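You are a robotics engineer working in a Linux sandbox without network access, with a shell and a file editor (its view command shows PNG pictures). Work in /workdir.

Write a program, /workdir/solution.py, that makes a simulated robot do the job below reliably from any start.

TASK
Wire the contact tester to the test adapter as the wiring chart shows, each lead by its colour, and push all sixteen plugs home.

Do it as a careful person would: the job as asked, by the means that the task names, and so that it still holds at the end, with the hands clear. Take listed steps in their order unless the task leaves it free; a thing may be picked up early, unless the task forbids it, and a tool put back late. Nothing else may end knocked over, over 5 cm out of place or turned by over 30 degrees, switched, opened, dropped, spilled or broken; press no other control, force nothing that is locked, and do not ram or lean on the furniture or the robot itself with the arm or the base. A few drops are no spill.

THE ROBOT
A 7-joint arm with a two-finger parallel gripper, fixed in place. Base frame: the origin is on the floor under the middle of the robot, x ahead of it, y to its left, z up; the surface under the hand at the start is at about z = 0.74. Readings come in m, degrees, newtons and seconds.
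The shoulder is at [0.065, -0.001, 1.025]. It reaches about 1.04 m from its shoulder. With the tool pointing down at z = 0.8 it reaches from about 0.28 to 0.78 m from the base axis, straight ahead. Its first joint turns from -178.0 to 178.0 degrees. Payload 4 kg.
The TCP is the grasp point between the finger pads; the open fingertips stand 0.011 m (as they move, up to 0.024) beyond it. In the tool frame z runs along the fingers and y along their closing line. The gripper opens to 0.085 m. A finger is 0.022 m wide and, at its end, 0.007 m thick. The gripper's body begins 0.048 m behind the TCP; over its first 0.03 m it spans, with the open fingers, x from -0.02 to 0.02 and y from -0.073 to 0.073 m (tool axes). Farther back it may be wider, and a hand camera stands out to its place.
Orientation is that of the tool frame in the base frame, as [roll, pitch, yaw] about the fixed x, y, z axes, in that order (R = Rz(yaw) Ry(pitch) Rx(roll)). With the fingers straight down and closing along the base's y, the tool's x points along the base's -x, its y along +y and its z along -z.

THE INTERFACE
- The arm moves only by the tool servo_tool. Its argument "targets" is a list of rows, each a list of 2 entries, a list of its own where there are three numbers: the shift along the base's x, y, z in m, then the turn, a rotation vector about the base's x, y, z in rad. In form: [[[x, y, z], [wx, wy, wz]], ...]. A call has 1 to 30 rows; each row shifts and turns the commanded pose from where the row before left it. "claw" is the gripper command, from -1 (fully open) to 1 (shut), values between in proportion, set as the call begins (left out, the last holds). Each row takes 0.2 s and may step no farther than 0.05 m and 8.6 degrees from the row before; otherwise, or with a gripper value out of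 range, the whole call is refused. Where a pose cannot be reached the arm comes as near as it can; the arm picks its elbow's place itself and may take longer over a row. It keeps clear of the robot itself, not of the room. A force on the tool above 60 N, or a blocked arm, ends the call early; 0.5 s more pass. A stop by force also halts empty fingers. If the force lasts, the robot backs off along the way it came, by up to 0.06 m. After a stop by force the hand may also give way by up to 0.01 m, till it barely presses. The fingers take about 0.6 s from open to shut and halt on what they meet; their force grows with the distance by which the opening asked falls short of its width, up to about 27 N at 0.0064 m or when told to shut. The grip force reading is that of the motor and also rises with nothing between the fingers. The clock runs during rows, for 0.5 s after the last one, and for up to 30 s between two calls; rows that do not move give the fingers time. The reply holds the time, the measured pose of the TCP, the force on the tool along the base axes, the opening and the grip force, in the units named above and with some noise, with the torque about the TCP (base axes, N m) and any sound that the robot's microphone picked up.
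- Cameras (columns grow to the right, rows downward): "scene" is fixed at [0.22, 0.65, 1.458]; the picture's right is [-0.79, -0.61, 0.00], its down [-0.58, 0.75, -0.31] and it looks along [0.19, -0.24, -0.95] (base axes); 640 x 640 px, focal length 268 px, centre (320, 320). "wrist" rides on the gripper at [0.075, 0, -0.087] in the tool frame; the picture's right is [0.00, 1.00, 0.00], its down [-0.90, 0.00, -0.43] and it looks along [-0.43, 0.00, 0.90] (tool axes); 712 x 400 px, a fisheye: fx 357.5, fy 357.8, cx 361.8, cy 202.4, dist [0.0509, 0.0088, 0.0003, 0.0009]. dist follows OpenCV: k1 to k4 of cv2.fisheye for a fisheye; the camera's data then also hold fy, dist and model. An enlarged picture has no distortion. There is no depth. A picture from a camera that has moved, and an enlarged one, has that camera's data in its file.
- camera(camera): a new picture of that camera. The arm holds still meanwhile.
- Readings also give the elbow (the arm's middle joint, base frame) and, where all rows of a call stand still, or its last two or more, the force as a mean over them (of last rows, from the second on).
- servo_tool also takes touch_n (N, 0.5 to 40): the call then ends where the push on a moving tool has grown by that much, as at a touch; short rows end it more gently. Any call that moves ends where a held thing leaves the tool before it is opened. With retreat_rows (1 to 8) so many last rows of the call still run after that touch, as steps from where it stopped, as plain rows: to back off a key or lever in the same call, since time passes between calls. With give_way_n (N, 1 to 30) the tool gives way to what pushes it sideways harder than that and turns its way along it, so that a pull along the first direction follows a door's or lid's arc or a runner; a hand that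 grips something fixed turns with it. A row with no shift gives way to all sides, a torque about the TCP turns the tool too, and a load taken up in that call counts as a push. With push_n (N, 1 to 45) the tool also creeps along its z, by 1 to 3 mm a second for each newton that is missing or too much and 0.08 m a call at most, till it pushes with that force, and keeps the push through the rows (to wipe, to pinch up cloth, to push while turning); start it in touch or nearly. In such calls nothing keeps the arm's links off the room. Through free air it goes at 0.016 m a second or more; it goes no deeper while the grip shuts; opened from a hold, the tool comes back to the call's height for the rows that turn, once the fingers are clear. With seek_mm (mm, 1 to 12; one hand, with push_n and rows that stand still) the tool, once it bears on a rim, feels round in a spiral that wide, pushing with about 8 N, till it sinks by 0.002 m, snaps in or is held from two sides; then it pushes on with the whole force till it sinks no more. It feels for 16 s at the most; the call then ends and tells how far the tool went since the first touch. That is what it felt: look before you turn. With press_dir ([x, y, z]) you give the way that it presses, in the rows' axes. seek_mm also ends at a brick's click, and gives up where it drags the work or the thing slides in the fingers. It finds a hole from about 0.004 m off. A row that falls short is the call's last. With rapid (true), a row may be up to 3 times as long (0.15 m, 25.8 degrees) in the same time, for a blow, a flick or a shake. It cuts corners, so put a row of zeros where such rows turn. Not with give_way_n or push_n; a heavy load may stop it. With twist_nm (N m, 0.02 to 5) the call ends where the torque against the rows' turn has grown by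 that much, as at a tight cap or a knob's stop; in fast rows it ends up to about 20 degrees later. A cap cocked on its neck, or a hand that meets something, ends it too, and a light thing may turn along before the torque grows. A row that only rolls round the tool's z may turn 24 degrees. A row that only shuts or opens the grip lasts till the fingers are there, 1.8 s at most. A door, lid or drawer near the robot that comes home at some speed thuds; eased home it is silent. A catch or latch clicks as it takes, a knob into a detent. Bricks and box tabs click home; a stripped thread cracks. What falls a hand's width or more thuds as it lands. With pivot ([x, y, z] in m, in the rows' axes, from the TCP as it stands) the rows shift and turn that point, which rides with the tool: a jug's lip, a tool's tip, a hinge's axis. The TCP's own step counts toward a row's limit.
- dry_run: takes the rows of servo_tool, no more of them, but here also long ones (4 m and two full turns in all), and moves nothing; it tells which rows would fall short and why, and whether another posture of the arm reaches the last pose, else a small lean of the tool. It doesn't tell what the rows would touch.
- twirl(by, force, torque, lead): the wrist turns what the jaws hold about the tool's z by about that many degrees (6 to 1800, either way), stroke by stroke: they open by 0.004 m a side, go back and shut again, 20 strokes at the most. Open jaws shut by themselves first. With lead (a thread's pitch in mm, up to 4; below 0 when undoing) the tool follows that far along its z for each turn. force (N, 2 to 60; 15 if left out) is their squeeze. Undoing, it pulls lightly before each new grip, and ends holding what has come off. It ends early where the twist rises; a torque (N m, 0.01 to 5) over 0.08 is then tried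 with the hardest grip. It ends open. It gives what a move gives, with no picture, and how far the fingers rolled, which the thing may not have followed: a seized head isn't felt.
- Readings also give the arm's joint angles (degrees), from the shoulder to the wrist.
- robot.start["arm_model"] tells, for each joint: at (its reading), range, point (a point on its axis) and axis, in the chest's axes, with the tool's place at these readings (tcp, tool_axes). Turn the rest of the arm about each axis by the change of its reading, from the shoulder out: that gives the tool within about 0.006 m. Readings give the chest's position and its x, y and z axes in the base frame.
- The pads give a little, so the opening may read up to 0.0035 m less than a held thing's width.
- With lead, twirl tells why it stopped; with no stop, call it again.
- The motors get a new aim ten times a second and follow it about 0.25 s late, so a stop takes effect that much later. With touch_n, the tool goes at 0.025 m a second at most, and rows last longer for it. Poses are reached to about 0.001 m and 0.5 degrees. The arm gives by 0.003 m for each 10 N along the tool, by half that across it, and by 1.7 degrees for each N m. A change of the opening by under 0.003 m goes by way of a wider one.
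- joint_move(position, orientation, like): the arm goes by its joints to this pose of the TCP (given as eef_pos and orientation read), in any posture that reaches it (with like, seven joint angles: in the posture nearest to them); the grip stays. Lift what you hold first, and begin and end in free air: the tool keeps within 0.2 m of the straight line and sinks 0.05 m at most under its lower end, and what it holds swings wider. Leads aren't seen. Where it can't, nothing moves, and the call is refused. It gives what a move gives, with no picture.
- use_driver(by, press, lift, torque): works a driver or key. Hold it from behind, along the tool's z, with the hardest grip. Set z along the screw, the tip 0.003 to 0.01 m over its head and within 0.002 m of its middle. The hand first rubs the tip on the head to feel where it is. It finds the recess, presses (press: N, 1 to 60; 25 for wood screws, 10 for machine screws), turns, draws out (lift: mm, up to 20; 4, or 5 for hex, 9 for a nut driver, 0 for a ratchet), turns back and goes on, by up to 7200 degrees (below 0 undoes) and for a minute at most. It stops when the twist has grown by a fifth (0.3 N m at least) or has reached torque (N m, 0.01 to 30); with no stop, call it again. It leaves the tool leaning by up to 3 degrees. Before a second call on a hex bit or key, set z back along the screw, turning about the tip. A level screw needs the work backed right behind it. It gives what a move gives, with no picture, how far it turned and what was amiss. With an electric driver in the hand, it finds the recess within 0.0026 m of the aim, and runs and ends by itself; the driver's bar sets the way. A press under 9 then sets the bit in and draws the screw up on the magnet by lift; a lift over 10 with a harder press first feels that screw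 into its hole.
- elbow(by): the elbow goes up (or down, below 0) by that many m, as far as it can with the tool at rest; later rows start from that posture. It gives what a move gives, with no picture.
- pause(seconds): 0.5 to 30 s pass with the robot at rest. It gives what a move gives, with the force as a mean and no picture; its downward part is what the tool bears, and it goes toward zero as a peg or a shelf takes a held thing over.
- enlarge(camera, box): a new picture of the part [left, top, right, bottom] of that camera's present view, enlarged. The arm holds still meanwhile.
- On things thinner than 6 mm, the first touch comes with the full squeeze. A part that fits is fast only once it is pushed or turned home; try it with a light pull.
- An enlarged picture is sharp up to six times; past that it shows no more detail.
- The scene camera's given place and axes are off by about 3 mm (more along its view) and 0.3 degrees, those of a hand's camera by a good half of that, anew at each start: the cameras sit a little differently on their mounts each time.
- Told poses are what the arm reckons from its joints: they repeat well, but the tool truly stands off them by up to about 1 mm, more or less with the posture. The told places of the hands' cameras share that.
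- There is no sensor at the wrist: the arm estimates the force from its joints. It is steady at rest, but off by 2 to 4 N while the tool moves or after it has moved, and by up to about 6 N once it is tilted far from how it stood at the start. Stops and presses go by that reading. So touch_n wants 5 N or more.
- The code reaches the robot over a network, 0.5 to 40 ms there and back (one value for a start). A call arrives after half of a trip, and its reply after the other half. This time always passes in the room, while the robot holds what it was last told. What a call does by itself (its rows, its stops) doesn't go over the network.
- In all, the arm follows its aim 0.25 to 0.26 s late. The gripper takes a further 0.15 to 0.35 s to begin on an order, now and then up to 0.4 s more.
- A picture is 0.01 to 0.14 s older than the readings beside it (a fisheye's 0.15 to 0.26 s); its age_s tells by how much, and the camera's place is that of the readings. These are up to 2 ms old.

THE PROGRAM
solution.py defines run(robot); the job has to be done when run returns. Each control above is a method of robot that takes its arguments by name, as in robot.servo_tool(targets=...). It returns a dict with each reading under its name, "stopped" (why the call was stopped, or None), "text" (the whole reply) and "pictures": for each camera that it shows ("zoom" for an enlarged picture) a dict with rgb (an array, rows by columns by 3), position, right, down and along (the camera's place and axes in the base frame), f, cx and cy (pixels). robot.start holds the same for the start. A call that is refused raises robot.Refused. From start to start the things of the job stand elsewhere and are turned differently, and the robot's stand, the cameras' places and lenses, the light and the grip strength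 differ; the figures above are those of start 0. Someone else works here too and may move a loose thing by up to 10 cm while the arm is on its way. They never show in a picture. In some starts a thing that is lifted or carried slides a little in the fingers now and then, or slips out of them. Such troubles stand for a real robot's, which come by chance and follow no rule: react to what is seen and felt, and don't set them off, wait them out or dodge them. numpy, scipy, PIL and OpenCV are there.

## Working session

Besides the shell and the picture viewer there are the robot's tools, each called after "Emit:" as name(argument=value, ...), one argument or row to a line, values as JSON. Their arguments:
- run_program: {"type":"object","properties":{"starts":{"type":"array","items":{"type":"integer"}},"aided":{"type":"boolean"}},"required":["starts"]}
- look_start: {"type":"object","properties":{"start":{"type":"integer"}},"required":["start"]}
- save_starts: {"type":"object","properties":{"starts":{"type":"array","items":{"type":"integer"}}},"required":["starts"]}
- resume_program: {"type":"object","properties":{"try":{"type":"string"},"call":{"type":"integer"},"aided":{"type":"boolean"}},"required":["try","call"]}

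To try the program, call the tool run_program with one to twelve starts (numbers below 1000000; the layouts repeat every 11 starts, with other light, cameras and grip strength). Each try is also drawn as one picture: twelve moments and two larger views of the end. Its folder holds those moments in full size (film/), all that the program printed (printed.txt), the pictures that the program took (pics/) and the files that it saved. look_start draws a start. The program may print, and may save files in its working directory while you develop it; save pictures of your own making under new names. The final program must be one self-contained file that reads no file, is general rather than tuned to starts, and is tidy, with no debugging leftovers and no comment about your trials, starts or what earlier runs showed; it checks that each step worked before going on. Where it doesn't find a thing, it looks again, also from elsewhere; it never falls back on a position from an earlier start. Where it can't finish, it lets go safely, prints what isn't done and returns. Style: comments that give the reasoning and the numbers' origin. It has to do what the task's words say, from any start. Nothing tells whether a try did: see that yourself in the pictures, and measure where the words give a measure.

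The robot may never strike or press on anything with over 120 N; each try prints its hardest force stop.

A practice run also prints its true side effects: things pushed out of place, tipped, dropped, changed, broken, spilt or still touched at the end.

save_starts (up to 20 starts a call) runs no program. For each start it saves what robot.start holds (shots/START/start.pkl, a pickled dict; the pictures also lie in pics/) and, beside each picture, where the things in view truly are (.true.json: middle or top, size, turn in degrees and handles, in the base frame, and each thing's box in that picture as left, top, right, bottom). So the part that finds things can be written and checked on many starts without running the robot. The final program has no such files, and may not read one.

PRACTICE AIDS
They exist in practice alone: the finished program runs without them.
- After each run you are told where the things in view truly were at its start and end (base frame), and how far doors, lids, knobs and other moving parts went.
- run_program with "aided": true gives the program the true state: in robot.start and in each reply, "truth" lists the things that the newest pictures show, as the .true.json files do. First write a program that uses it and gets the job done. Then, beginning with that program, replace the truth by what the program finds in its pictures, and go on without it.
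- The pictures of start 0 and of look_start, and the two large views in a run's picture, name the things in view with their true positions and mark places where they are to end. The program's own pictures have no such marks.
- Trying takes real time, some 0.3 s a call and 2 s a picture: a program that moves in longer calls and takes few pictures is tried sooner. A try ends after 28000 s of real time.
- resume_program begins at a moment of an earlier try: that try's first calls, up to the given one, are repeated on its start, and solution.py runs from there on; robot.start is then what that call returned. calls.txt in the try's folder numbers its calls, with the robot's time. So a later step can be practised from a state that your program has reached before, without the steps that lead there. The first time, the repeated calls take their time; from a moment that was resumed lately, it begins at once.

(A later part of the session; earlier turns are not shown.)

```bash
cd /workdir; cat src/60_job.py; cat src/20_arm.py
```

```text
# ---------------------------------------------------------------------------
# The job
# ---------------------------------------------------------------------------
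MOST_STEPS = 18                             # for one plug; then it gives up on that lead
ALL_STEPS, MOST_INSPECTIONS = 90, 10        # for the whole job
Choice = collections.namedtuple("Choice", "cost plug grasp clutter views")


class Job:
    """Decides what is to be done next, and keeps track of what is done."""

    def __init__(self, robot):
        self.robot = robot
        self.mishaps = Trouble, robot.Refused, ValueError   # the last: a fit with nothing to go on
        self.arm = Arm(robot)
        self.worker = Worker(self.arm)
        self.chart = {}         # colour: its two sockets
        self.sides = {}         # colour: the side on which the lead was last seen
        self.problems = {}      # colour: the latest mishap with that lead
        self.doubtful = []      # sockets whose plugs the last inspection didn't see home
        self.steps = collections.Counter()      # colour: the steps spent on that lead's next plug
        self.urgent = None      # the colour of a lead that is in another one's way
        self.strained = set()   # sockets whose wire was tugged since their plug went in

    def find_bench(self):
        scene, start = self.robot.start["pictures"]["scene"], self.arm.pose_base
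        for _ in range(3):
            try:
                return calibrate(self.arm, scene)
            except self.mishaps:
                with contextlib.suppress(*self.mishaps):    # back out of the scene camera's way
                    self.arm.travel([self.arm.to_bench(*start)])
                scene = self.robot.camera(camera="scene")["pictures"]["scene"]
        raise Trouble("the tester and the adapter weren't found")

    def survey(self, *where):
        """Like the worker's survey, but with a second go; no views if the arm can't get there."""
        for _ in range(2):
            with contextlib.suppress(*self.mishaps):
                return self.worker.survey(*where)
            log("TROUBLE survey")  #D
        return []

    def study_chart(self):
        """Reads the chart from one place after another, till two readings agree."""
        middle, readings = CHART_CORNER + CHART_WIDTH / 2 * EX + 0.15 * CHART_UP, []
        for sight, distance in [((0, 1, -1.4), 0.42), ((0, 1, -0.9), 0.45), ((0.3, 1, -0.7), 0.5)]:
            for view in self.survey(middle, sight, distance, EX):
                with contextlib.suppress(Trouble):
                    readings.append(read_chart(view))
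                    if readings.count(readings[-1]) == 2:
                        return readings[-1]
        raise Trouble("the chart can't be read")

    def prepare(self):
        """Finds the bench, reads the chart and notes on which side each lead lies."""
        self.find_bench()
        self.chart = self.study_chart()
        log(self.chart)  #D
        surveys = [self.survey(side) for side in SIDES]
        for colour in self.chart:
            found = [views and find_plugs(views, colour)[:2] for views in surveys]
            self.sides[colour] = SIDES[np.argmax([sum(plug.score ** 4 for plug in plugs) for plugs in found])]

    # ----- one lead -----

    def anchor(self, colour):
        """A socket that has a plug of this lead in it, or None."""
        return next((name for name in self.chart[colour] if name in self.worker.plugged), None)

    def open_leads(self):
        """The colours of the leads that are neither finished nor given up."""
        return [colour for colour, names in self.chart.items()
                if self.steps[colour] < MOST_STEPS and not set(names) <= set(self.worker.plugged)]

    def lead_on(self, colour, views):
        """An unfinished lead that lies across this one, or None. Shadows can pass for black wire."""
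        shown = all if colour == "black" else any
        return next((other for other in self.open_leads() if other != colour
                     and shown(lies_on(view, other, colour) for view in views)), None)

    def is_loose_plug(self, plug, colour, views):
        # Plugs in plain sight score over 0.7. On the boxes and the chart, look-alikes reach
        # about 0.62, and dark gaps more.
        limit = (0.5 if in_the_open(plug.centre) else 0.64) + 0.12 * (colour == "black")
        standing = any(norm(plug.centre - SOCKETS[name] - 0.02 * UP) < 0.015 for name in self.worker.plugged)
        on_chart = plug.centre[1] > CHART_CORNER[1] and plug.centre[2] > PANEL_Z
        return not (standing or on_chart) and (plug.score > limit or plainly_outlined(views, plug))

    def search(self, colour):
        """Looks in one place after another; yields the loose plugs of a colour where it sees any."""
        side, lying = self.sides[colour], []
        outward = np.sign(side[0] - PANEL_MIDDLE[0]) * EX
        places = [(side, -UP), (side + 0.08 * outward + 0.13 * EY, -UP),
                  (PANEL_MIDDLE + 0.1 * outward, -UP), (PANEL_MIDDLE - 0.1 * outward, -UP),
                  (side - 0.12 * EY, (0, 0.5, -1)), (SIDES.sum(axis=0) - side, -UP)]
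        for views in filter(None, itertools.starmap(self.survey, places)):
            lying.append(lying_points(views, set(PAINTS) - {colour}))
            self.worker.lying = np.vstack(lying)
            plugs = [plug for plug in find_plugs(views, colour) if self.is_loose_plug(plug, colour, views)]
            log(colour, "x", plugs)  #D
            if plugs:
                yield plugs, views

    def options(self, colour):
        """A Choice for each loose plug seen, the best first. It looks till it has a good one, or all."""
        choices, loose = [], 1 if self.anchor(colour) else 2
        for plugs, views in self.search(colour):
            clutter = Clutter(views)
            for plug in plugs[:loose]:
                plug = sharpen_plug(views, plug) if plug.axis[2] else plug
                grasp = self.worker.plan_grasp(colour, plug, clutter)
                cost = grasp.cost if grasp else 100 + norm(plug.centre - self.arm.shoulder)
                cost += 20 * (not in_the_open(plug.centre)) + 60 * max(0.7 - plug.score, 0)
                choices.append(Choice(cost, plug, grasp, clutter, views))
            all_seen = sum(plug.score > 0.72 for plug in plugs) >= loose
            if all_seen or any(choice.cost < 20 for choice in choices):
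                break
        return sorted(choices, key=lambda choice: choice.cost)

    def shift(self, colour, choices):
        """Moves one of these plugs to where it is easier to take. Returns whether it did."""
        worker = self.worker
        return (any(worker.tow(c.plug, trace_wire(c.views, colour, c.plug), c.clutter) for c in choices)
                or worker.roll_clear(choices[0].plug, choices[0].clutter)
                or any(worker.sweep(c.plug, c.clutter) for c in choices))

    def fish(self, colour, place):
        """Fetches a plug that the fingers can't get at onto the open mat, by its plugged twin."""
        worker, anchor = self.worker, self.anchor(colour)
        log("FISH", colour, anchor, place)  #D
        self.sides[colour] = side_of(SOCKETS[anchor])
        worker.straddle(anchor, None)
        worker.unplug(anchor)
        worker.haul(place, self.sides[colour])
        worker.insert(colour, anchor, None)

    def advance(self, colour):
        """One step toward having both plugs of a lead in. A plug takes one step if all goes well;
        after more, now and then another means is tried than the one that seems best."""
        self.steps[colour] += 1
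        worker, step, anchor = self.worker, self.steps[colour], self.anchor(colour)
        choices = self.options(colour)
        best = choices[0] if choices else None
        # A lead that lies across this one would be carried along and fall between the boxes.
        self.urgent = self.lead_on(colour, best.views) if best and anchor and step < 5 else None
        if self.urgent:
            log("UNDER", self.urgent)  #D
            return
        # Grasps that cost over 7 are far askew, shallow or crowded, and often lose the plug.
        awkward = best and (best.grasp is None or best.grasp.cost > 7)
        if awkward and step % 3 and self.shift(colour, choices[:2]):
            return
        if anchor and (not best or best.cost > (100, 26)[step % 2] or step % 4 == 0):
            self.fish(colour, best.plug.centre if best else SOCKETS[anchor])
            self.steps[colour] += -step % 4     # the next three steps go to the plug itself
            return
        if not best or best.grasp is None:
            raise Trouble(f"no {colour} plug can be taken")
        _, plug, grasp, clutter, views = best
        self.sides[colour] = side = side_of(SOCKETS[anchor] if anchor else plug.centre)
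        worker.pick(colour, plug, grasp, clutter, views)
        if not anchor:
            twin = max((other.plug for other in choices if norm(other.plug.centre - plug.centre) > 0.011),
                       key=score_of, default=None)
            if twin and in_the_open(twin.centre):
                place = twin.centre
            else:       # it may lie among the standing plugs, so it is lifted out before anything drags it
                place = worker.haul((twin or plug).centre, side)
            if twin and in_the_open(twin.at(-LOOP)) and self.lead_on(colour, views):
                place = twin.at(-LOOP)      # it is drawn out under the other lead, which stays down
            worker.straighten(None)
            worker.haul(place, side)
        name = min(set(self.chart[colour]) - {anchor}, key=lambda name: abs(SOCKETS[name][0] - side[0]))
        worker.insert(colour, name, anchor)
        worker.misses.clear()
        self.steps[colour] = 0

    def recover(self, colour, mishap):
        """Empties the hand after a mishap, putting a plug down on the mat if it can."""
        worker, self.problems[colour] = self.worker, mishap
        log("TROUBLE", mishap, "".join(__import__("traceback").format_exception(mishap)) if isinstance(mishap, ValueError) else "")  #D
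        shot(self.arm)  #D
        for again in (False, True):
            with contextlib.suppress(*self.mishaps):
                if worker.held is not None:
                    worker.expect_plug()
                    if again:
                        worker.untwist()
                    worker.put_down(self.sides[colour])
                break
        with contextlib.suppress(*self.mishaps):
            worker.let_go()

    # ----- all of them -----

    def inspect(self):
        """The sockets whose plugs can't be seen home from any of several sides, with the gaps under
        them. From this far a gap is good to about 0.5 mm, so a reading over that calls for more views."""
        plugged, views, gaps = self.worker.plugged, [], {}
        for names, inward in [("12345678", EX), ("ABCDEFGH", -EX)]:
            names = [name for name in names if name in plugged]
            for sight in (0.4 * EY + 0.8 * inward, EY - 0.2 * inward, 0.4 * EY - 0.8 * inward):
                if not names:
                    break
                middle = np.mean([SOCKETS[name] for name in names], axis=0)
                views += self.survey(middle + 0.02 * UP, sight - UP, 0.25, 0 * EX)
                gaps.update({name: standing_gap(views, SOCKETS[name], plugged[name]) for name in names})
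                log("inspect", {k: round(gaps[k] * 1000, 2) for k in names})  #D
                names = [name for name in names if gaps[name] > HOME_GAP]
        return {name: gap for name, gap in gaps.items() if gap > 0.0009 or name in self.strained}

    def make_sure(self, name, gap):
        """Presses a doubtful plug and looks at it closely. Returns whether that was all it needed.
        A gap that was plain from afar has to be gone at the next inspection, else the plug is set anew."""
        worker, socket, colour = self.worker, SOCKETS[name], self.worker.plugged[name]
        plain = 0.0016 < gap < np.inf
        log("INSPECT", name)  #D
        self.strained.discard(name)
        try:
            twin = next(other for other in self.chart[colour] if other != name)
            R = tool_axes(heading_of(worker.plan_stance(name, STANDING_HOLD, twin)[:, 0]), 90.0)
            worker.go(np.append(socket[:2], OVER_WIRES + fingertip(0)), R, opening=PICK_OPENING)
            pressed = worker.press(name, socket)
            proud = not pressed and (worker.seen_home(socket) is False or plain and name in self.doubtful)
            worker.let_go()
            if not proud:
                return pressed or not plain
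            worker.straddle(name, twin)
            worker.unplug(name)
            worker.insert(colour, name, self.anchor(colour), pinched=True)
        except self.mishaps as mishap:
            self.recover(colour, mishap)
        return False

    def wire(self):
        """Connects the leads: first those with much slack, so that it lies under the others, and those
        to the adapter's inner sockets, before other wires sag onto these. Work on one lead can pull
        at another, so all are inspected and mended at the end, and as soon as there is cause, while
        few wires are in the way."""
        def cause():
            return self.arm.popped or self.worker.unsure

        def rank(colour):       # a stubborn lead waits for the others after every six steps
            tester, adapter = (SOCKETS[name] for name in sorted(self.chart[colour]))
            return self.steps[colour] // 6, norm(adapter - tester) + 0.6 * adapter[0]

        count = itertools.count()
        for _ in range(MOST_INSPECTIONS):
            while self.open_leads() and not cause() and next(count) < ALL_STEPS:
                colour, self.urgent = self.urgent or min(self.open_leads(), key=rank), None
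                anchor, tugs = self.anchor(colour), self.arm.tugs
                try:
                    self.advance(colour)
                except self.mishaps as mishap:
                    self.recover(colour, mishap)
                if anchor and self.arm.tugs > tugs:
                    self.strained.add(anchor)
                if overdue(self.arm): return  #D
            self.arm.popped = self.worker.unsure = False
            self.doubtful = [name for name, gap in self.inspect().items() if not self.make_sure(name, gap)]
            if not (self.open_leads() or self.doubtful or cause()):
                break

    def undone(self):
        return [name for name in SOCKETS if name in self.doubtful or name not in self.worker.plugged]

    def stand_clear(self):
        """Takes the open hand well above the wires."""
        with contextlib.suppress(*self.mishaps):
            self.worker.let_go()
            self.worker.go(*self.arm.viewpoint(PANEL_MIDDLE, 0.4, tool_axes(90.0, 65.0), above=9),
                           opening=FULL_OPENING)
            self.arm.look(PANEL_MIDDLE, 300); log("panel")  #D


def run(robot):
    job = Job(robot)
    try:
        job.prepare()
        job.wire()
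    except job.mishaps as mishap:
        print(f"Stopped: {mishap}")
    if job.chart:
        job.stand_clear()
    undone = job.undone()
    print(f"Not done: sockets {', '.join(undone)}" if undone else "All sixteen plugs are home.")
    for colour, problem in job.problems.items():
        if set(job.chart[colour]) & set(undone):
            print(f"The {colour} lead: {problem}")


# ---------------------------------------------------------------------------
# The arm, commanded in the bench frame
# ---------------------------------------------------------------------------
FULL_OPENING = 0.085
ROW_SHIFT, ROW_TURN = 0.045, 8.0    # just under the limits of a servo row
SNAG_N = 7      # above the force reading's own error, below the 11 N that pull a plug out


class Arm:
    """The robot's controls and readings. A pose is a pair (p, R): the TCP, and the tool's axes."""

    def __init__(self, robot):
        self.robot = robot
        self.origin, self.frame = np.zeros(3), np.eye(3)    # the bench, in the base frame
        self.take(robot.start)
        self.heard = ""         # the sounds of the latest move
        self.popped = False     # was a plug heard to leave its socket?
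        self.tugs = 0           # how often a wire has held the hand back
        # Rows count from the commanded pose, so that is kept beside the measured one.
        self.aim_base = self.pose_base
        self.lens = robot.start["pictures"]["wrist"]
        place, axes = told_pose(self.lens)
        p, R = self.pose_base
        self.told_mount = R.T @ (place - p), R.T @ axes     # wrist camera in the tool frame
        self.mount = self.told_mount
        model = robot.start["arm_model"]
        joints = np.array(model["point"]) + robot.start["chest position"]
        self.shoulder_base = np.array([*joints[0, :2], joints[1, 2]])
        self.upper = norm(joints[3] - joints[1])
        self.fore = norm(joints[5] - joints[3])
        self.longest = self.upper + self.fore - 0.012       # the elbow stays bent by 20 degrees
        self.hand = norm(np.array(model["tcp"]) - model["point"][5])

    def take(self, reply):
        """Keeps the readings of a reply."""
        self.reply = reply
        self.pose_base = (np.array(reply["eef_pos"], float),
                          Rotation.from_euler("xyz", reply["orientation"], degrees=True).as_matrix())
        self.opening = reply["gripper_width"]
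        self.joints = np.array(reply["joint angles"], float)
        self.touched = "as much as was asked" in (reply.get("stopped") or "")

    def to_bench(self, p, R):
        return (p - self.origin) @ self.frame, self.frame.T @ R

    def to_base(self, p, R):
        return self.origin + self.frame @ p, self.frame @ R

    @property
    def pose(self):
        return self.to_bench(*self.pose_base)

    @property
    def aim(self):
        return self.to_bench(*self.aim_base)

    @property
    def shoulder(self):
        return (self.shoulder_base - self.origin) @ self.frame

    force = property(lambda self: np.array(self.reply.get("mean force", self.reply["contact_force"])) @ self.frame)  #D
    # ----- reach -----

    def posture(self, p, R):
        """For tool poses: the distance from shoulder to wrist, and the seven joint angles
        (degrees) with the elbow straight up and the wrist bent forward."""
        x, z = R[..., 0], R[..., 2]
        line = p - self.hand * z - self.shoulder
        reach, line = norm(line), unit(line)
        side = unit(np.cross(UP, line))
        lift, bend = (np.arccos(np.clip((reach ** 2 + a ** 2 - b ** 2) / (2 * reach * a), -1, 1))
                      for a, b in [(self.upper, self.fore), (self.fore, self.upper)])
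        fore = line * np.cos(bend)[..., None] - np.cross(line, side) * np.sin(bend)[..., None]
        hinge = unit(np.cross(fore, z))
        return reach, np.degrees([
            np.radians(heading_of(line @ self.frame.T)), np.arccos(line[..., 2]) - lift,
            0 * reach, lift + bend,
            np.arctan2(dot(np.cross(hinge, side), fore), dot(side, hinge)),
            np.arccos(np.clip(dot(fore, z), -1, 1)),
            np.arctan2(dot(x, hinge), dot(x, np.cross(z, hinge)))])

    def ease(self, p, R):
        """How far tool poses stay inside the arm's range: below 0 is out of it, 1 is ample.
        A nearly straight wrist counts as out, because joints 5 and 7 whirl round there, and so does
        an upright upper arm, because of joints 1 and 3."""
        reach, (_, j2, _, _, j5, j6, j7) = self.posture(p, R)
        ahead = (p - self.hand * R[..., 2] - self.shoulder)[..., 1]     # of the robot's own stand
        return np.minimum.reduce([(self.longest - reach) / 0.05,
                                  (reach - 0.27) / 0.05,    # the elbow's stop is at 0.245
                                  (ahead - 0.11) / 0.05, j2 / 10, (112 - j6) / 15, (j6 - 22) / 18,
                                  (115 - abs(j5)) / 25, (160 - abs(j7)) / 25, np.ones_like(reach)])

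    def drawn_in(self, p, R):
        """A tool pose, shifted toward the shoulder as far as the arm would be too short for it."""
        line = p - self.hand * R[:, 2] - self.shoulder
        return p - unit(line) * max(0, norm(line) - self.longest), R

    def within_reach(self, place, point, R):
        """The tool pose that brings a point of the tool to a place, with axes R or as nearly so as
        the arm's range and the room allow."""
        lean, roll = grid(np.arange(-20, 71, 5.0), np.arange(-180, 180, 10.0))
        axis = np.cross(unit((place - self.shoulder) * [1, 1, 0]), UP)
        Rs = turn(np.radians(lean)[:, None] * axis) @ turn(np.radians(roll)[:, None] * UP) @ R
        ps = place - Rs @ point
        cost = abs(lean) / 20 + abs(roll) / 30 + 30 * np.maximum(0.35 - self.ease(ps, Rs), 0)
        best = np.argsort(cost)[:60]
        i = best[np.argmin(cost[best] + 20 * (clearance(ps[best], Rs[best], self.opening) < 0.005))]
        return ps[i], Rs[i]

    def lean_and_roll(self, p, R):
        """Splits an orientation into its lean from straight down (a rotation vector) and its
        heading, the latter unwrapped round the arm's own direction as joint 7 demands."""
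        axis = np.cross(-UP, R[:, 2])
        lean = unit(axis) * np.arctan2(norm(axis), -R[2, 2])
        outward = 90 + wrap(heading_of(p - self.hand * R[:, 2] - self.shoulder) - 90)
        expected = outward + self.posture(p, R)[1][6]
        return lean, expected + wrap(heading_of(turn(-lean) @ R[:, 0]) - expected)

    def path(self, stations, point=(0, 0, 0), step=ROW_SHIFT, start=None):
        """Poses, a row apart, through the stations. `point` (tool frame) moves in straight
        lines, and the tool rolls the way round that spares joint 7 its stop."""
        poses = [start or self.aim]
        for p1, R1 in stations:
            p0, R0 = poses[-1]
            (lean0, roll0), (lean1, roll1) = self.lean_and_roll(p0, R0), self.lean_and_roll(p1, R1)
            if norm(turn_of(R1 @ R0.T)) < 0.2:
                roll1 = roll0 + wrap(roll1 - roll0)
            angle = np.hypot(np.degrees(norm(lean1 - lean0)), roll1 - roll0)
            for count in itertools.count(max(1, int(max(norm(p1 - p0) / step, angle / ROW_TURN)))):
                t = np.linspace(0, 1, count + 1)[:, None]
                Rs = turn(lean0 + t * (lean1 - lean0)) @ tool_axes(
                    roll0 + t[:, 0] * (roll1 - roll0), np.full(count + 1, 90.0))
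                ps = (1 - t) * (p0 + R0 @ point) + t * (p1 + R1 @ point) - Rs @ point
                turns = np.degrees(norm(turn_of(Rs[1:] @ Rs[:-1].transpose(0, 2, 1))))
                if norm(np.diff(ps, axis=0)).max() <= step * 1.05 and turns.max() <= ROW_TURN * 1.05:
                    break
            poses += list(zip(ps[1:], Rs[1:]))
        return poses[1:]

    def rows(self, poses):
        """The servo rows that lead from the commanded pose through these."""
        poses = [self.aim_base] + [self.to_base(*pose) for pose in poses]
        return [[(p1 - p0).tolist(), turn_of(R1 @ R0.T).tolist()]
                for (p0, R0), (p1, R1) in zip(poses, poses[1:])]

    # ----- moving -----

    def follow(self, poses, opening=None, rest=0, **options):
        """Runs through the poses and `rest` still rows. Returns why it stopped early, or None."""
        poses = list(poses) + [poses[-1] if len(poses) else self.aim] * rest
        if opening is not None:
            options["claw"] = float(np.clip(1 - 2 * opening / FULL_OPENING, -1, 1))
        self.heard = ""
        while poses:
            part, poses = poses[:30], poses[30:]
            self.take(self.robot.servo_tool(targets=self.rows(part), **options))
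            self.heard += str(self.reply.get("heard", ""))
            self.popped |= "pop" in self.heard
            self.aim_base, stopped = self.to_base(*part[-1]), self.reply["stopped"] or ""
            if stopped or apart(self.pose, self.aim) > 0.025:       # no push bends the arm so far
                if not stopped: log("SHORT", self.pose[0], self.aim[0], self.joints)  #D
                self.aim_base = self.pose_base
                if "left the tool" not in stopped or self.opening < 0.008:
                    return stopped or "it fell short"
                # The fingers haven't shut, so what left them was no plug that they held.
                poses = part[np.argmin([apart(pose, self.pose) for pose in part]):] + poses
        return None

    def travel(self, stations, point=(0, 0, 0), step=ROW_SHIFT, rest=1, feel=False, **options):
        """Goes through free air. The arm lets its elbow sag sideways as the hand turns, so long
        ways go in stretches with the elbow raised again after each. If it is to `feel` for wires
        and one holds it back, it retraces its way till that is slack, and tries once more."""
        poses = [self.aim] + self.path(stations, point, step)
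        at, last, caught, rearranged = 0, len(poses) - 1, None, False
        if feel:
            options["touch_n"] = SNAG_N
        while at < last:
            end = last if last - at <= 14 else at + min(14, (last - at) // 2)
            before = self.force  #D
            stopped = self.follow(poses[at + 1:end + 1], rest=rest * (end == last), **options)
            here = self.pose
            reached = min(range(at, end + 1), key=lambda i: apart(poses[i], here))
            if self.touched:
                self.tugs += 1
                log("TUG", here[0], self.force - before); shot(self); self.look(here[0] + 0.02 * here[1][:, 2])  #D
                at = reached
                while at and apart(poses[at], here) < 0.03:
                    at -= 1
                self.follow(self.path(poses[at:max(reached, at + 1)][::-1], point), rest=1)
                if caught and apart(here, caught) < 0.03:
                    raise Snag("a wire holds the hand back")
                caught = here
                continue
            if stopped and not (self.reply["stopped"] or rearranged) and here[0][2] > 0.25:
                # A joint has wandered to its stop. This high, there is room to take another posture.
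                at, rearranged = min(reached, last - 1), True
                self.change_posture(*poses[at])
                continue
            if not stopped and apart(self.pose, self.aim) > 0.004:
                log("RESYNC", self.pose[0], self.aim[0], self.joints)  #D
                self.aim_base = self.pose_base      # a stop under load leaves the two out of step
                stopped = self.move(*poses[end])
            if not self.reply["stopped"] and abs(self.joints[2]) > 30 and self.pose[0][2] > 0.06:
                self.take(self.robot.elbow(by=0.3))
            if stopped or apart(self.pose, self.aim) > 0.007:
                self.aim_base = self.pose_base
                raise Trouble(f"the arm didn't get there ({stopped or 'it fell short'})")
            at = end

    def contorted(self):
        """Has the wrist flipped or the elbow sunk? Then rows no longer go where `ease` expects."""
        return self.joints[5] < 0 or abs(self.joints[2]) > 70

    def change_posture(self, p, R):
        """Goes to a pose by the joints, ending with the elbow up and the wrist bent forward."""
        place, axes = self.to_base(p, R)
        self.take(self.robot.joint_move(
            position=place.tolist(), like=self.posture(p, R)[1].tolist(),
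            orientation=Rotation.from_matrix(axes).as_euler("xyz", degrees=True).tolist()))
        self.aim_base = self.pose_base
        log("POSTURE", self.joints, self.posture(p, R)[1].round(), apart(self.pose, (p, R)))  #D
        self.move(p, R)

    def unload(self):
        """Brings the commanded pose back to the measured one, so that the arm stops pressing."""
        self.follow([self.pose])

    def move(self, p, R=None, step=ROW_SHIFT, **options):
        """A short way that may end in a touch. Returns why it stopped early, or None."""
        station = np.asarray(p, float), self.aim[1] if R is None else R
        return self.follow(self.path([station], step=step), **options)

    def grip(self, opening):
        self.follow([], opening=opening, rest=1)

    # ----- looking -----

    def wrist_view(self, picture):
        """Places a wrist picture by the tool's pose and the calibrated mount. The place that
        comes with a picture wanders by 3 mm against the tool's as the hand turns."""
        p, R = self.to_bench(*picture["tool"])
        view = View(picture, p + R @ self.mount[0], R @ self.mount[1])
        view.tool, view.opening = (p, R), self.opening
        return view

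    def snap(self, target, size):
        """An enlarged wrist picture, `size` fisheye pixels wide, round a point."""
        p, R = self.pose
        q = ((target - p) @ R - self.mount[0]) @ self.mount[1]
        angle = np.arctan2(norm(q[:2]), q[2])
        px = unit(q[:2]) * self.lens["f"] * angle * (1 + self.lens["dist"][0] * angle ** 2)
        px += self.lens["cx"], self.lens["cy"]
        limit = np.array(self.lens["rgb"].shape[1::-1]) - size
        left, top = np.clip(px - size / 2, 0, limit).astype(int).tolist()
        reply = self.robot.enlarge(camera="wrist", box=[left, top, left + size, top + size])
        return dict(reply["pictures"]["zoom"], tool=self.pose_base)

    def look(self, target, size=400):
        return self.wrist_view(self.snap(target, size))

    def viewpoint(self, target, distance, R, above=0.0):
        """The tool pose with axes R whose camera sees `target` from that distance, `above`
        degrees over the middle of its picture (the fingers fill the lower part)."""
        a = np.radians(above)
        sight = self.mount[1] @ [0, -np.sin(a), np.cos(a)]
        return target - R @ (self.mount[0] + distance * sight), R
```

```bash
cd /workdir; sed -n 258,510p src/50_work.py
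```

```text
        arm.grip(0)
        log("  pinched", (arm.pose[0] - p[i]) * 1000, arm.opening, arm.force); arm.look(wire[at[i]])  #D
        places = [p[i] + 0.035 * UP, ends[0] + 0.035 * UP, ends[0] + 0.015 * UP]
        arm.travel([(place, R[i]) for place in places], step=0.015, feel=True)
        arm.look(ends[0])  #D
        self.let_go(opening)
        return True

    def roll_clear(self, plug, clutter):
        """Rolls a plug that lies along a wall or another plug away from it, under the shut
        fingertips. Each stroke turns it onto its next flat. Returns whether it did."""
        arm, across = self.arm, unit(np.cross(UP, plug.axis))
        top, others = np.append(plug.centre[:2], 2 * BODY_SIDE), clutter.around(plug)[1]

        def room_beside(shift):
            place = top + shift * across
            return np.min(norm(others - place) + WALL_ROOM - PLUG_ROOM, initial=room_at(place + 0.032 * UP))

        before, room, after = map(room_beside, (-0.002, 0, 0.002))
        if plug.centre[2] > 0.025 or not 0.004 < room < WALL_ROOM or abs(after - before) < 0.002:
            return False
        across *= np.sign(after - before)
        if room_beside(0.03) < 0.025:       # it lies in a slot
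            return False
        flip, skew, tilt, lean, lead = grid([0, 180], [0, -15, 15, -30, 30], [0, -8, 8, -16, 16],
                                            np.arange(-40, 41, 10), np.arange(-0.002, 0.0081, 0.002))
        R = tool_axes(heading_of(across) + flip + skew, 90.0 + tilt)
        R = turn(np.radians(lean)[:, None] * across) @ R
        # The lower edge of the two 7 mm thick fingertips goes on the plug's middle.
        edge = fingertip(0) * UP - np.clip(0.05 * R[:, 2, 1:2], -0.007, 0.007) * EY
        p = top + lead[:, None] * across - np.einsum("nij,nj->ni", R, edge)
        cost = (abs(skew) / 15 + abs(tilt) / 6 + abs(lean) / 20 + np.exp(lead / 0.003)
                + 100 * (np.minimum(arm.ease(p, R), arm.ease(p + 0.05 * across, R)) < 0.05)
                + 100 * (np.minimum(clearance(p, R, 0), clearance(p + 0.04 * UP, R, 0)) < 0.0015)
                + 100 * crowding(p, R, hand_boxes(0), self.standing()))
        i = cost.argmin()
        log("ROLL", room, "skew", skew[i], "tilt", tilt[i], "lean", lean[i], "lead", lead[i], cost[i])  #D
        if cost[i] >= 100:
            return False
        self.go(p[i] + 0.025 * UP, R[i], opening=0)
        for start in p[i] + np.arange(0, 0.04 - room, 2 * BODY_SIDE)[:, None] * across:
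            arm.move(np.append(start[:2], arm.aim[0][2]), step=0.01)
            if not arm.move(start - 0.005 * UP, step=0.003, touch_n=5):
                break
            low = arm.pose[0] - 0.0012 * UP     # presses with about 4 N
            log("  stroke", (arm.pose[0] - start) * 1000)  #D
            end = low + 0.026 * across
            arm.follow(arm.path([(q, R[i]) for q in (low, end, end + 0.015 * UP)], step=0.003))
        self.let_go(0)
        return True

    def sweep(self, plug, clutter):
        """Draws a plug that lies too far off for a grip toward the middle of its side of the mat, as
        far as there is room, with the shut fingertips behind its wire. Returns whether it did."""
        arm, way = self.arm, unit(np.cross(UP, plug.axis))
        gain = way @ (side_of(plug.centre) - plug.centre)
        way *= np.sign(gain)
        others = clutter.around(plug)[1]
        others = others[(others - plug.centre) @ way > 0]

        def roomy(length):      # for a finger beside it
            moved = Plug(plug.centre + length * way, plug.axis)
            return (room_at(moved.centre + WALL_ROOM * UP) > WALL_ROOM
                    and np.all(moved.distance(others) > PLUG_ROOM))

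        length = max(itertools.takewhile(roomy, np.arange(0.004, 0.041, 0.004)), default=0)
        if abs(gain) < 0.06 or length < 0.01 or not in_the_open(plug.centre):
            return False
        heading, lean, bearing, along, behind = grid(
            np.arange(0, 360, 15.0), np.arange(0, 46, 5), np.arange(-30, 31, 10),
            [-0.040, -0.032, -0.024], [0.013, 0.016, 0.019, 0.024])
        hinge = level(heading_of(plug.centre - arm.shoulder) + bearing - 90)
        R = turn(np.radians(lean)[:, None] * hinge) @ tool_axes(heading, 90 + 0 * heading)
        p = plug.at(along[:, None]) - behind[:, None] * way - fingertip(0) * R[..., 2]
        # The fingertips' lowest corner passes 1.2 mm over the mat, below the middle of the wire.
        p[:, 2] = 0.0012 + abs(R[:, 2, :2]) @ (0.011, 0.007) - fingertip(0) * R[:, 2, 2]
        slack = behind - abs(way @ R[..., :2]) @ (0.011, 0.007)
        cost = lean / 20 + abs(bearing) / 30 + along / 0.008 + behind / 0.01
        free = self.passable(p, R, 0, [0 * UP, 0.03 * UP, 0.06 * UP, 0.06 * way])
        ok = np.nonzero(free & (slack > 0.004))[0]
        if not len(ok):
            return False
        for points in (clutter.plugs, clutter.wires):
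            near = points[norm(points - plug.centre) < 0.1]
            cost[ok] += np.minimum(crowding(p[ok], R[ok], hand_boxes(0), near), 30) * 0.5
        i = ok[cost[ok].argmin()]
        log("SWEEP", way, length, heading[i], lean[i], bearing[i], along[i], behind[i], cost[i], len(ok))  #D
        self.go(p[i] + 0.025 * UP, R[i], opening=0)
        if arm.move(p[i], step=0.003, touch_n=6):
            arm.move(arm.pose[0] + 0.0005 * UP)
        arm.move(arm.aim[0] + (slack[i] + length) * way, step=0.005)
        self.let_go(0)
        return True

    def expect_plug(self):
        """Makes sure, by the opening, that the fingers hold a plug."""
        if not 0.012 < self.arm.opening < 0.019:    # across the flats up to across the edges
            self.held = None
            raise Trouble("the fingers don't hold the plug's body")

    def check_held(self, play=1.0, size=220):
        """Corrects the held plug's pose by a picture, if that shows it clearly enough."""
        self.expect_plug()
        p, R = self.arm.pose
        view = self.arm.look(p + R @ self.held.at(0.012), size)
        held = measure_held(view, self.held, play)
        if held.score < 0.62:       # wrong poses reach about 0.5
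            other = search_held(view)       # a plug swivels far more easily than it slides
            other.score -= np.interp(norm(other.centre - self.held.centre), (0.004, 0.012), (0.03, 0.13))
            held = max(held, other, key=score_of)
        log("  held", (held.centre * 1000).round(1), round(pitch_of(held), 1), round(held.score, 2), "moved", ((held.at(PIN_END) - self.held.at(PIN_END)) * 1000).round(1), round(pitch_of(held) - pitch_of(self.held), 1), self.arm.opening, "guess", *self.held.centre, pitch_of(self.held))  #D
        shift = np.cross(held.at(PIN_END) - self.held.at(PIN_END), unit(held.at(PIN_END) - self.arm.mount[0]))
        jumped = self.held.score > 0.5 and norm(shift) > 0.0015     # across the line of sight
        if held.score > 0.45 and (not jumped or has_moved(view, self.held, held)):
            self.held = held
        return view

    def swivel(self, anchor):
        """Turns the plug in the fingers to the working pitch, by easing its tip against the side
        wall of a box (they are screwed down): the nearer one, if a lead with its other plug in
        socket `anchor` reaches there. A hard grip would stick and jump."""
        arm, held = self.arm, self.held
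        self.swivels += 1
        if abs(pitch_of(held)) > STEEPEST_PITCH or self.swivels > 3:
            raise Trouble("the plug has to be put down and taken anew")
        walls = [(x, into) for x, into in [(TESTER[0], EX), (ADAPTER[3], -EX)]
                 if anchor is None or abs(x - SOCKETS[anchor][0]) < LEAD_REACH - 0.06]
        x, into = min(walls, key=lambda wall: abs(wall[0] - arm.pose[0][0]))
        facing = 1 if pitch_of(held) > WORK_PITCH else -1      # is the camera toward the wall?
        # The plug turns about a point some 4 mm behind the middle of what the pads cover.
        pivot = held.at(-0.004)
        pitch = np.linspace(pitch_of(held), WORK_PITCH, 11)
        # Its slope from upright: over 70 degrees it would slide, under 18 its body would touch.
        slope = np.linspace(np.interp(facing * pitch[0], (18, 55, 75, 90), (18, 55, 55, 70)), 18, 11)
        heading = heading_of(facing * into)
        R = tool_axes(heading + 0 * pitch, 90 + pitch - facing * slope)
        tips = pivot + (PIN_END + 0.004) * pitched(pitch)
        # The arm gives 1 mm for each newton. Without that allowance the tip slides up the wall.
        give = np.interp(np.arange(11), (0, 2, 5, 10), (0.003, 0.006, 0.005, 0.0015))[:, None] * into
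        p = np.array([x, 0, 0.030]) + give - np.einsum("nij,nj->ni", R, tips)

        def cost(y):
            q = p + y * EY
            ease, boxes = arm.ease(q, R).min(), hand_boxes(arm.opening)
            return (abs(y - arm.pose[0][1]) / 0.06 + 2 * (1 - ease) + 100 * (ease < 0)
                    + 100 * (clearance(q - 0.004 * into, R, arm.opening).min() < 0)
                    + 10 * crowding(q, R, boxes, self.standing()).max()
                    + np.sqrt(crowding(q, R, boxes, self.arches()).max()))

        y = min(np.arange(-0.11, 0.075, 0.011), key=cost)
        log("  swivel", y, cost(y), pitch[0])  #D
        p += y * EY
        near = (x * EX - self.pin_tip()) @ into > 0 and abs(y - self.pin_tip()[1]) < 0.12
        if anchor and ((self.pin_tip() - x * EX) @ into > 0.05 or abs(wrap(heading - self.heading())) > 60):
            self.arc(p[0] + (OVER_WIRES - 0.03) * UP - 0.05 * into, R[0], anchor)
        self.go(p[0] - 0.016 * into, R[0], 0.065 if near else OVER_WIRES, tips[0], step=0.02)
        self.expect_plug()
        arm.grip(LIGHT_GRIP)
        arm.follow(arm.path([(p[0], R[0])], step=0.005) + list(zip(p[1:], R[1:])), rest=1)
        q, Q = arm.pose
        gap = (x * EX - q - Q @ pivot) @ into - 0.001
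        axis = into * gap - UP * np.sqrt(max((PIN_END + 0.004) ** 2 - gap ** 2, 0))
        axis = unit(axis @ Q * [1, 0, 1])
        self.held = Plug(pivot + 0.004 * axis, axis)
        log("  swivelled", (q - p[-1]) * 1000, arm.force, pitch_of(self.held), arm.opening)  #D
        arm.grip(0)
        arm.travel([(p[-1] - 0.016 * into, R[-1]), (p[-1] - 0.03 * into + 0.025 * UP, R[-1])], step=0.015)
        if arm.opening > 0.016:     # the light grip was a hard one then
            raise Trouble("the plug is held by its edges")
        self.check_held(1.2)

    def straight(self):
        """Does the held plug point along the fingers, and stand far enough out of them?"""
        return -6 < pitch_of(self.held) < 27 and self.held.centre[2] > 0.012

    def straighten(self, anchor):
        while not self.straight():
            self.swivel(anchor)

    def free_spots(self, side, *taken):
        """Places near the middle of a side of the mat, first those farthest from the other leads and
        from the points in `taken`."""
        shifts = np.column_stack(grid([0, 0.02, 0.04], np.arange(-0.06, 0.081, 0.01), [0]))
        spots = side - 0.02 * EY + shifts * [np.sign(side[0] - PANEL_MIDDLE[0]), 1, 1]
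        crowd = ramp(norm(spots[:, None] - np.vstack([self.lying, *taken])), 0.055, 0.02).sum(axis=1)
        return spots[np.argsort(crowd / 10 + norm(shifts) / 0.03)]

    def haul(self, twin, side):
        """Lifts the whole lead by the held plug, straight up over the place of its twin, and lays
        that on the open mat, about at the place returned. Left alone, a twin is dragged against a
        box or the chart. The hand leaves toward the robot, so the twin's pin points away from it."""
        arm, tail = self.arm, self.held.at(TAIL_END)
        inward, rest = np.sign(PANEL_MIDDLE[0] - side[0]) * EX, self.free_spots(side)[0]
        spot = rest - 0.03 * inward + 0.055 * EY    # it topples, and its wire draws it, that far
        over = np.array([twin[0], np.clip(twin[1], -0.12, 0.11), 0])    # away from edge and chart
        top = LEAD_HANG + (OVER_WIRES if (twin - side) @ inward > 0.1 else 0.04)
        places = np.array([over + 0.28 * UP, over + top * UP, spot + top * UP,
                           spot + (LEAD_HANG - 0.01) * UP,
                           spot + 0.06 * inward - 0.10 * EY + (LEAD_HANG - 0.10) * UP,
                           spot + 0.13 * inward - 0.11 * EY + 0.24 * UP])
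        R = tool_axes(*grid(np.arange(0, 181, 15.0), np.arange(20, 91, 10.0)))
        ease = np.min([arm.ease(place - R @ tail, R) for place in places], axis=0)
        # High up, a hand that points across the arm drives the elbow down.
        askew = np.max([abs(arm.posture(place - R @ tail, R)[1][4]) for place in places], axis=0)
        R = R[np.argmax(3 * np.minimum(ease, 0.7) - askew / 30 - 0.5 * norm(turn_of(R @ arm.aim[1].T)))]
        log("  haul", over, rest, top, ease.max(), R[:, 2])  #D
        p, Q = arm.aim
        stations = [arm.within_reach(p + UP * max(0, 0.2 - p[2]), np.zeros(3), Q)]
        stations += [arm.within_reach(place, tail, R) for place in places]
        with contextlib.suppress(Snag):
            arm.travel(stations[:4], step=0.02, rest=4, feel=True)      # the twin stops swinging
            shot(arm)  #D
            arm.travel(stations[4:], step=0.015)
        return rest

    def put_down(self, side):
        """Lays the held plug on the mat, as level as the hand can hold it."""
        arm, held = self.arm, self.held
        R = tool_axes(*grid(np.arange(-180, 180, 15.0), np.arange(45, 136, 10.0)))
        ends = [held.at(PIN_END), held.at(TAIL_END)] + [fingertip(0) * UP + x * EX for x in (-0.011, 0.011)]
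        lowest = np.min([(R @ end)[:, 2] for end in ends] + [(R @ held.centre)[:, 2] - BODY_SIDE], axis=0)
        p = self.free_spots(side)[0] - (R @ held.centre) * [1, 1, 0] + (0.003 - lowest[:, None]) * UP
        cost = (3 * abs((R @ held.axis)[:, 2]) + self.roll_to(p, R) / 45 + 100 * (arm.ease(p, R) < 0.1)
                + 100 * (clearance(p, R, PICK_OPENING) < 0.001))
        i = cost.argmin()
        self.go(p[i] + 0.02 * UP, R[i], point=held.at(PIN_END), step=0.02)
        arm.move(p[i], step=0.004, touch_n=6)

    def let_go(self, opening=PICK_OPENING):
        """Opens the fingers and draws them straight up out of the wires. If one hangs on the hand,
        it goes down again and rolls out from under it."""
        arm, self.held = self.arm, None
        if abs(arm.opening - opening) > 0.002:
            arm.grip(opening)
        p, R = arm.aim
        p = p - 0.02 * R[:, 2]
        over, high = (p + UP * max(0, z - p[2]) for z in (OVER_WIRES, WIRES_TAUT))
        for roll in (0, 70, -70, 140, -140):
            Q = turn(np.radians(roll) * UP) @ R
            stations = [(p, R), (over, R)]
            if roll:
                stations = [(over, arm.aim[1]), arm.within_reach(over, np.zeros(3), Q)]
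            stations.append(arm.within_reach(high, np.zeros(3), Q))
            with contextlib.suppress(Snag):
                return arm.travel(stations, step=0.015, rest=0, feel=True)

    # ----- plugging in -----

    def plan_stance(self, name, held, anchor, entry=0.0):
        """Tool axes with a held plug upright over a socket, and room for the hand `entry` farther
        ahead too. The wire leaves the hand at the back, so that should be toward the lead's other
        end, in socket `anchor` or on the mat; the camera should look past the standing plugs."""
        arm = self.arm
```

```bash
cd /workdir; cat dev/e0.py; cat src/90_dev.py; cat dev/rep.py; cat dev/ev.sh; cat dev/lg.sh; cat dev/final.py; grep -n "TUG\|INSPECT\|press\|hard" runs/040_start6066/printed.txt | tail -32 | cut -c1-170
```

```text
import time as _time, pickle as _pickle
np.set_printoptions(precision=4, suppress=True, linewidth=200, legacy="1.25")
_T0 = _time.time(); _ARM = [None]; _N = [0]; _VIEWS = []
def log(*a):
    arm = _ARM[0]
    a = [round(float(x), 4) if isinstance(x, (float, np.floating)) else x for x in a]
    with open("log.txt", "a") as f:
        print("[%d %.0f/%.0f]" % (_N[0], arm.reply.get("time_s", 0) if arm else 0, _time.time() - _T0), *a, file=f)
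def dump(name, *a):
    _pickle.dump(a, open(name + ".pkl", "wb"))
class _Count:
    def __init__(s, r): s._r = r; s.start = r.start; s.Refused = r.Refused
    def __getattr__(s, k):
        def f(**kw):
            _N[0] += 1
            r = getattr(s._r, k)(**kw)
            s.truth = r.get("truth")
            if r.get("stopped") and "as much as was asked" not in r["stopped"]: log("STOP", r["stopped"][:200])
            if "would fall short" in r: log("DRY", r["text"][:200])
            odd = [l for l in r["text"].splitlines() if l.split(":")[0] not in r and k == "servo_tool" and not l.startswith("stopped")]
            if odd: log("ODD", str(odd)[:250])
            if r.get("heard"): log("HEARD", r["heard"])
            return r
        return f
_look = Arm.look
def _look2(self, target, size=400):
    v = _look(self, target, size)
    v.n = _N[0]
    with open("views.pkl", "ab") as f:
        _pickle.dump(dict(n=_N[0], f=v.f, cx=v.centre[0], cy=v.centre[1], place=v.place, axes=v.axes, tool=v.tool, opening=v.opening, truth=self.robot.truth, origin=self.origin, frame=self.frame, sum=int(v.rgb.sum())), f)
    return v
Arm.look = _look2
_init = Arm.__init__
def _init2(self, robot):
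    _init(self, _Count(robot)); _ARM[0] = self
    log("wall", _time.strftime("%H:%M:%S"))
Arm.__init__ = _init2
def overdue(arm): return arm.reply["time_s"] > 3100
def shot(arm, half=90):
    if not hasattr(arm, "scene"): arm.scene = arm.robot.camera(camera="scene")["pictures"]["scene"]
    px = np.clip(View(arm.scene, *told_pose(arm.scene)).pixel(np.append(arm.pose_base[0][:2], 0.37 + arm.pose_base[0][2] / 2)), half, 640 - half)
    r = arm.robot.enlarge(camera="scene", box=[int(px[0] - half), int(px[1] - half), int(px[0] + half), int(px[1] + half)])
    cv2.imwrite("shot_%04d.jpg" % _N[0], r["pictures"]["zoom"]["rgb"][..., ::-1])
def rep(f,a,b):
    f='/workdir/src/'+f; s=open(f).read()
    assert s.count(a)==1,(f,s.count(a),a[:80])
    open(f,'w').write(s.replace(a,b))
def between(f,a,z,b):
    "replaces from a up to (not including) z"
    f='/workdir/src/'+f; s=open(f).read()
    assert s.count(a)==1,(f,s.count(a),a[:80])
    i=s.index(a); j=s.index(z,i+1) if z else len(s)
    open(f,'w').write(s[:i]+b+s[j:])
#!/bin/bash
# brief events of runs
for r in "$@"; do echo "== $r"; grep " x \[\|  close\|haul\|TROUBLE\|RESULT\|SWEEP\|TOW\|pinched\|ROLL\|FISH\|UNDER\|TUG\|HEARD.*\(thud\|pop\)\|INSPECT\|CONTORT" /workdir/runs/$r/log.txt | grep -v "  close" | sed 's/Plug//g; s/  */ /g; s/\/[0-9]*\]/]/; s/\.\([0-9][0-9][0-9]\)[0-9]*/.\1/g' | sed 's/\(haul [^]]*\]\).*/\1/' | cut -c1-${W:-120}; done
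#!/bin/bash
# lg.sh run from to [exclude]
awk -v a=$2 -v b=$3 '/^\[/{n=substr($1,2)+0; if(n>=a&&n<=b) print}' /workdir/runs/*$1/log.txt | grep -v "${4:-zzzz}" | cut -c1-${W:-170}
import glob,re
s=''.join(open(f).read() for f in sorted(glob.glob('/workdir/src/[1-8]*.py')))
s=''.join(l for l in s.splitlines(True) if not l.rstrip().endswith('#D'))
s=re.sub(r'\n{4,}','\n\n\n',s).rstrip()+'\n'
open('/workdir/dev/final_solution.py','w').write(s)
```

```bash
cd /workdir; grep -n "TUG\|INSPECT\|press\|hard" runs/040_start6066/log.txt | tail -26 | cut -c1-150; ls runs/040_start6066 | tail -30; ls runs/040_start6066/pics | tail -30
```

```text
211:[446 1069/1305]   hard [-0.5  1.4 -0.7] [ 0.7 -4.7 20.5]  False 0.0099
212:[448 1071/1310]   press [-0.2  1.4  3.9] [ 0.7 -1.4  0.8]  True 0.0069
246:[522 1220/1505] INSPECT 5
248:[528 1233/1514]   hard [-0.2  0.6 -0.6] [ 0.7 -5.8 24. ]  False 0.0087
249:[530 1236/1518]   press [ 0.1  0.1 -0.1] [-0.1  0.6  2.5]  True 0.0084
250:[534 1242/1525] TUG [-0.008  -0.0633  0.1097] [ 1.7781 -4.7338 -5.2   ]
251:[538 1245/1533] TUG [-0.0082 -0.0629  0.1099] [ 2.0554 -2.1876 -3.5   ]
252:[542 1249/1541] TUG [-0.0065 -0.065   0.1148] [ 0.8562 -3.5337 -3.7   ]
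253:[546 1252/1549] TUG [-0.0073 -0.0635  0.1159] [ 2.2664 -1.6921 -4.8   ]
254:[550 1256/1558] TUG [-0.0082 -0.0619  0.118 ] [ 2.0582 -3.4603 -4.6   ]
255:[554 1260/1567] TUG [-0.0076 -0.0627  0.1172] [ 1.348  -2.0477 -3.7   ]
256:[558 1263/1574] TUG [-0.0091 -0.0619  0.1198] [ 1.4148 -0.2798 -4.9   ]
257:[562 1267/1583] TUG [-0.0083 -0.0611  0.1233] [ 0.5663 -0.2816 -0.2   ]
258:[566 1271/1591] TUG [-0.0077 -0.063   0.1183] [ 1.6302 -1.7642 -5.4   ]
259:[570 1275/1598] TUG [-0.0077 -0.0639  0.1215] [ 2.3364 -1.3384 -4.6   ]
260:[574 1279/1606] TUG [-0.0074 -0.0642  0.1215] [ 1.6293 -1.34   -3.    ]
261:[578 1283/1614] TUG [-0.0074 -0.0641  0.1216] [ 1.9839 -1.8342 -4.9   ]
262:[582 1287/1622] TUG [-0.008  -0.0641  0.1225] [-0.5623 -1.5569 -3.9   ]
263:[586 1291/1629] TUG [-0.0074 -0.0633  0.1233] [ 2.1244 -1.4096 -4.1   ]
264:[590 1295/1635] TUG [-0.0078 -0.0629  0.1223] [ 1.3483 -2.1891 -4.9   ]
265:[594 1299/1642] TUG [-0.0084 -0.0623  0.1218] [ 2.2655 -1.2679 -4.2   ]
266:[598 1303/1649] TUG [-0.0084 -0.0625  0.1218] [ 1.2053 -1.4823 -4.7   ]
267:[602 1307/1657] TUG [-0.0072 -0.0635  0.1235] [ 0.4301 -2.6861 -4.9   ]
268:[606 1311/1664] TUG [-0.0082 -0.0632  0.1228] [ 2.3376 -1.9041 -5.7   ]
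269:[610 1315/1672] TUG [-0.0074 -0.0638  0.123 ] [ 0.8528 -1.978  -4.1   ]
printed.txt
shot_0060.jpg
shot_0109.jpg
shot_0168.jpg
shot_0217.jpg
shot_0259.jpg
shot_0342.jpg
shot_0425.jpg
shot_0535.jpg
shot_0539.jpg
shot_0543.jpg
shot_0547.jpg
shot_0551.jpg
shot_0555.jpg
shot_0559.jpg
shot_0563.jpg
shot_0567.jpg
shot_0571.jpg
shot_0575.jpg
shot_0579.jpg
shot_0583.jpg
shot_0587.jpg
shot_0591.jpg
shot_0595.jpg
shot_0599.jpg
shot_0603.jpg
shot_0607.jpg
shot_0611.jpg
solution.py
views.pkl
642_zoom.json
642_zoom.png
643_zoom.json
643_zoom.png
646_zoom.json
646_zoom.png
647_zoom.json
647_zoom.png
650_zoom.json
650_zoom.png
651_zoom.json
651_zoom.png
654_zoom.json
654_zoom.png
655_zoom.json
655_zoom.png
658_zoom.json
658_zoom.png
659_zoom.json
659_zoom.png
662_zoom.json
662_zoom.png
663_zoom.json
663_zoom.png
666_zoom.json
666_zoom.png
667_zoom.json
667_zoom.png
670_zoom.json
670_zoom.png
```

```bash
cd /workdir; cat dev/m.py | head -40; cd dev; python3 m.py 3 420 040:6066:536 040:6066:560 040:6066:612; python3 - <<'E'
import cv2,numpy as np
a=cv2.imread('/workdir/pics/a.png')
b=np.hstack([cv2.resize(cv2.imread('/workdir/runs/040_start6066/shot_%04d.jpg'%n),(420,420)) for n in (535,559,611)])
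cv2.imwrite('/workdir/pics/b.png',np.vstack([a,b]))
E
```

```text
"python3 m.py cols size run:start:n[:x,y,half] ... (n: nearest view at or before; s<n>: scene shot)"
from lib import *
import re
ims=[];L=[]
for a in sys.argv[3:]:
    r,s,n,*c=a.split(':'); run='%s_start%s'%(r,s); d=glob.glob('/workdir/runs/*'+run)[0]
    if n[0]=='s':
        f=min(glob.glob(d+'/shot_*.jpg'),key=lambda f:abs(int(f[-8:-4])-int(n[1:]))); ims.append(np.array(Image.open(f))); L.append(s+' '+f[-8:-4]); continue
    V=views(run,set(range(int(n)-25,int(n)+1))); v=V[max(V)]; im=v.rgb
    if c:
        x,y,z,h=map(float,c[0].split(',')); px=v.pixel(np.array([x,y,z])/1000); h=int(h/1000*v.f/norm(v.place-np.array([x,y,z])/1000))
        im=cv2.getRectSubPix(im,(2*h,2*h),tuple(map(float,px)))
    ims.append(im);L.append('%s %d'%(s,v.n))
mont(ims,'../pics/a.png',int(sys.argv[1]),int(sys.argv[2]),L)
```

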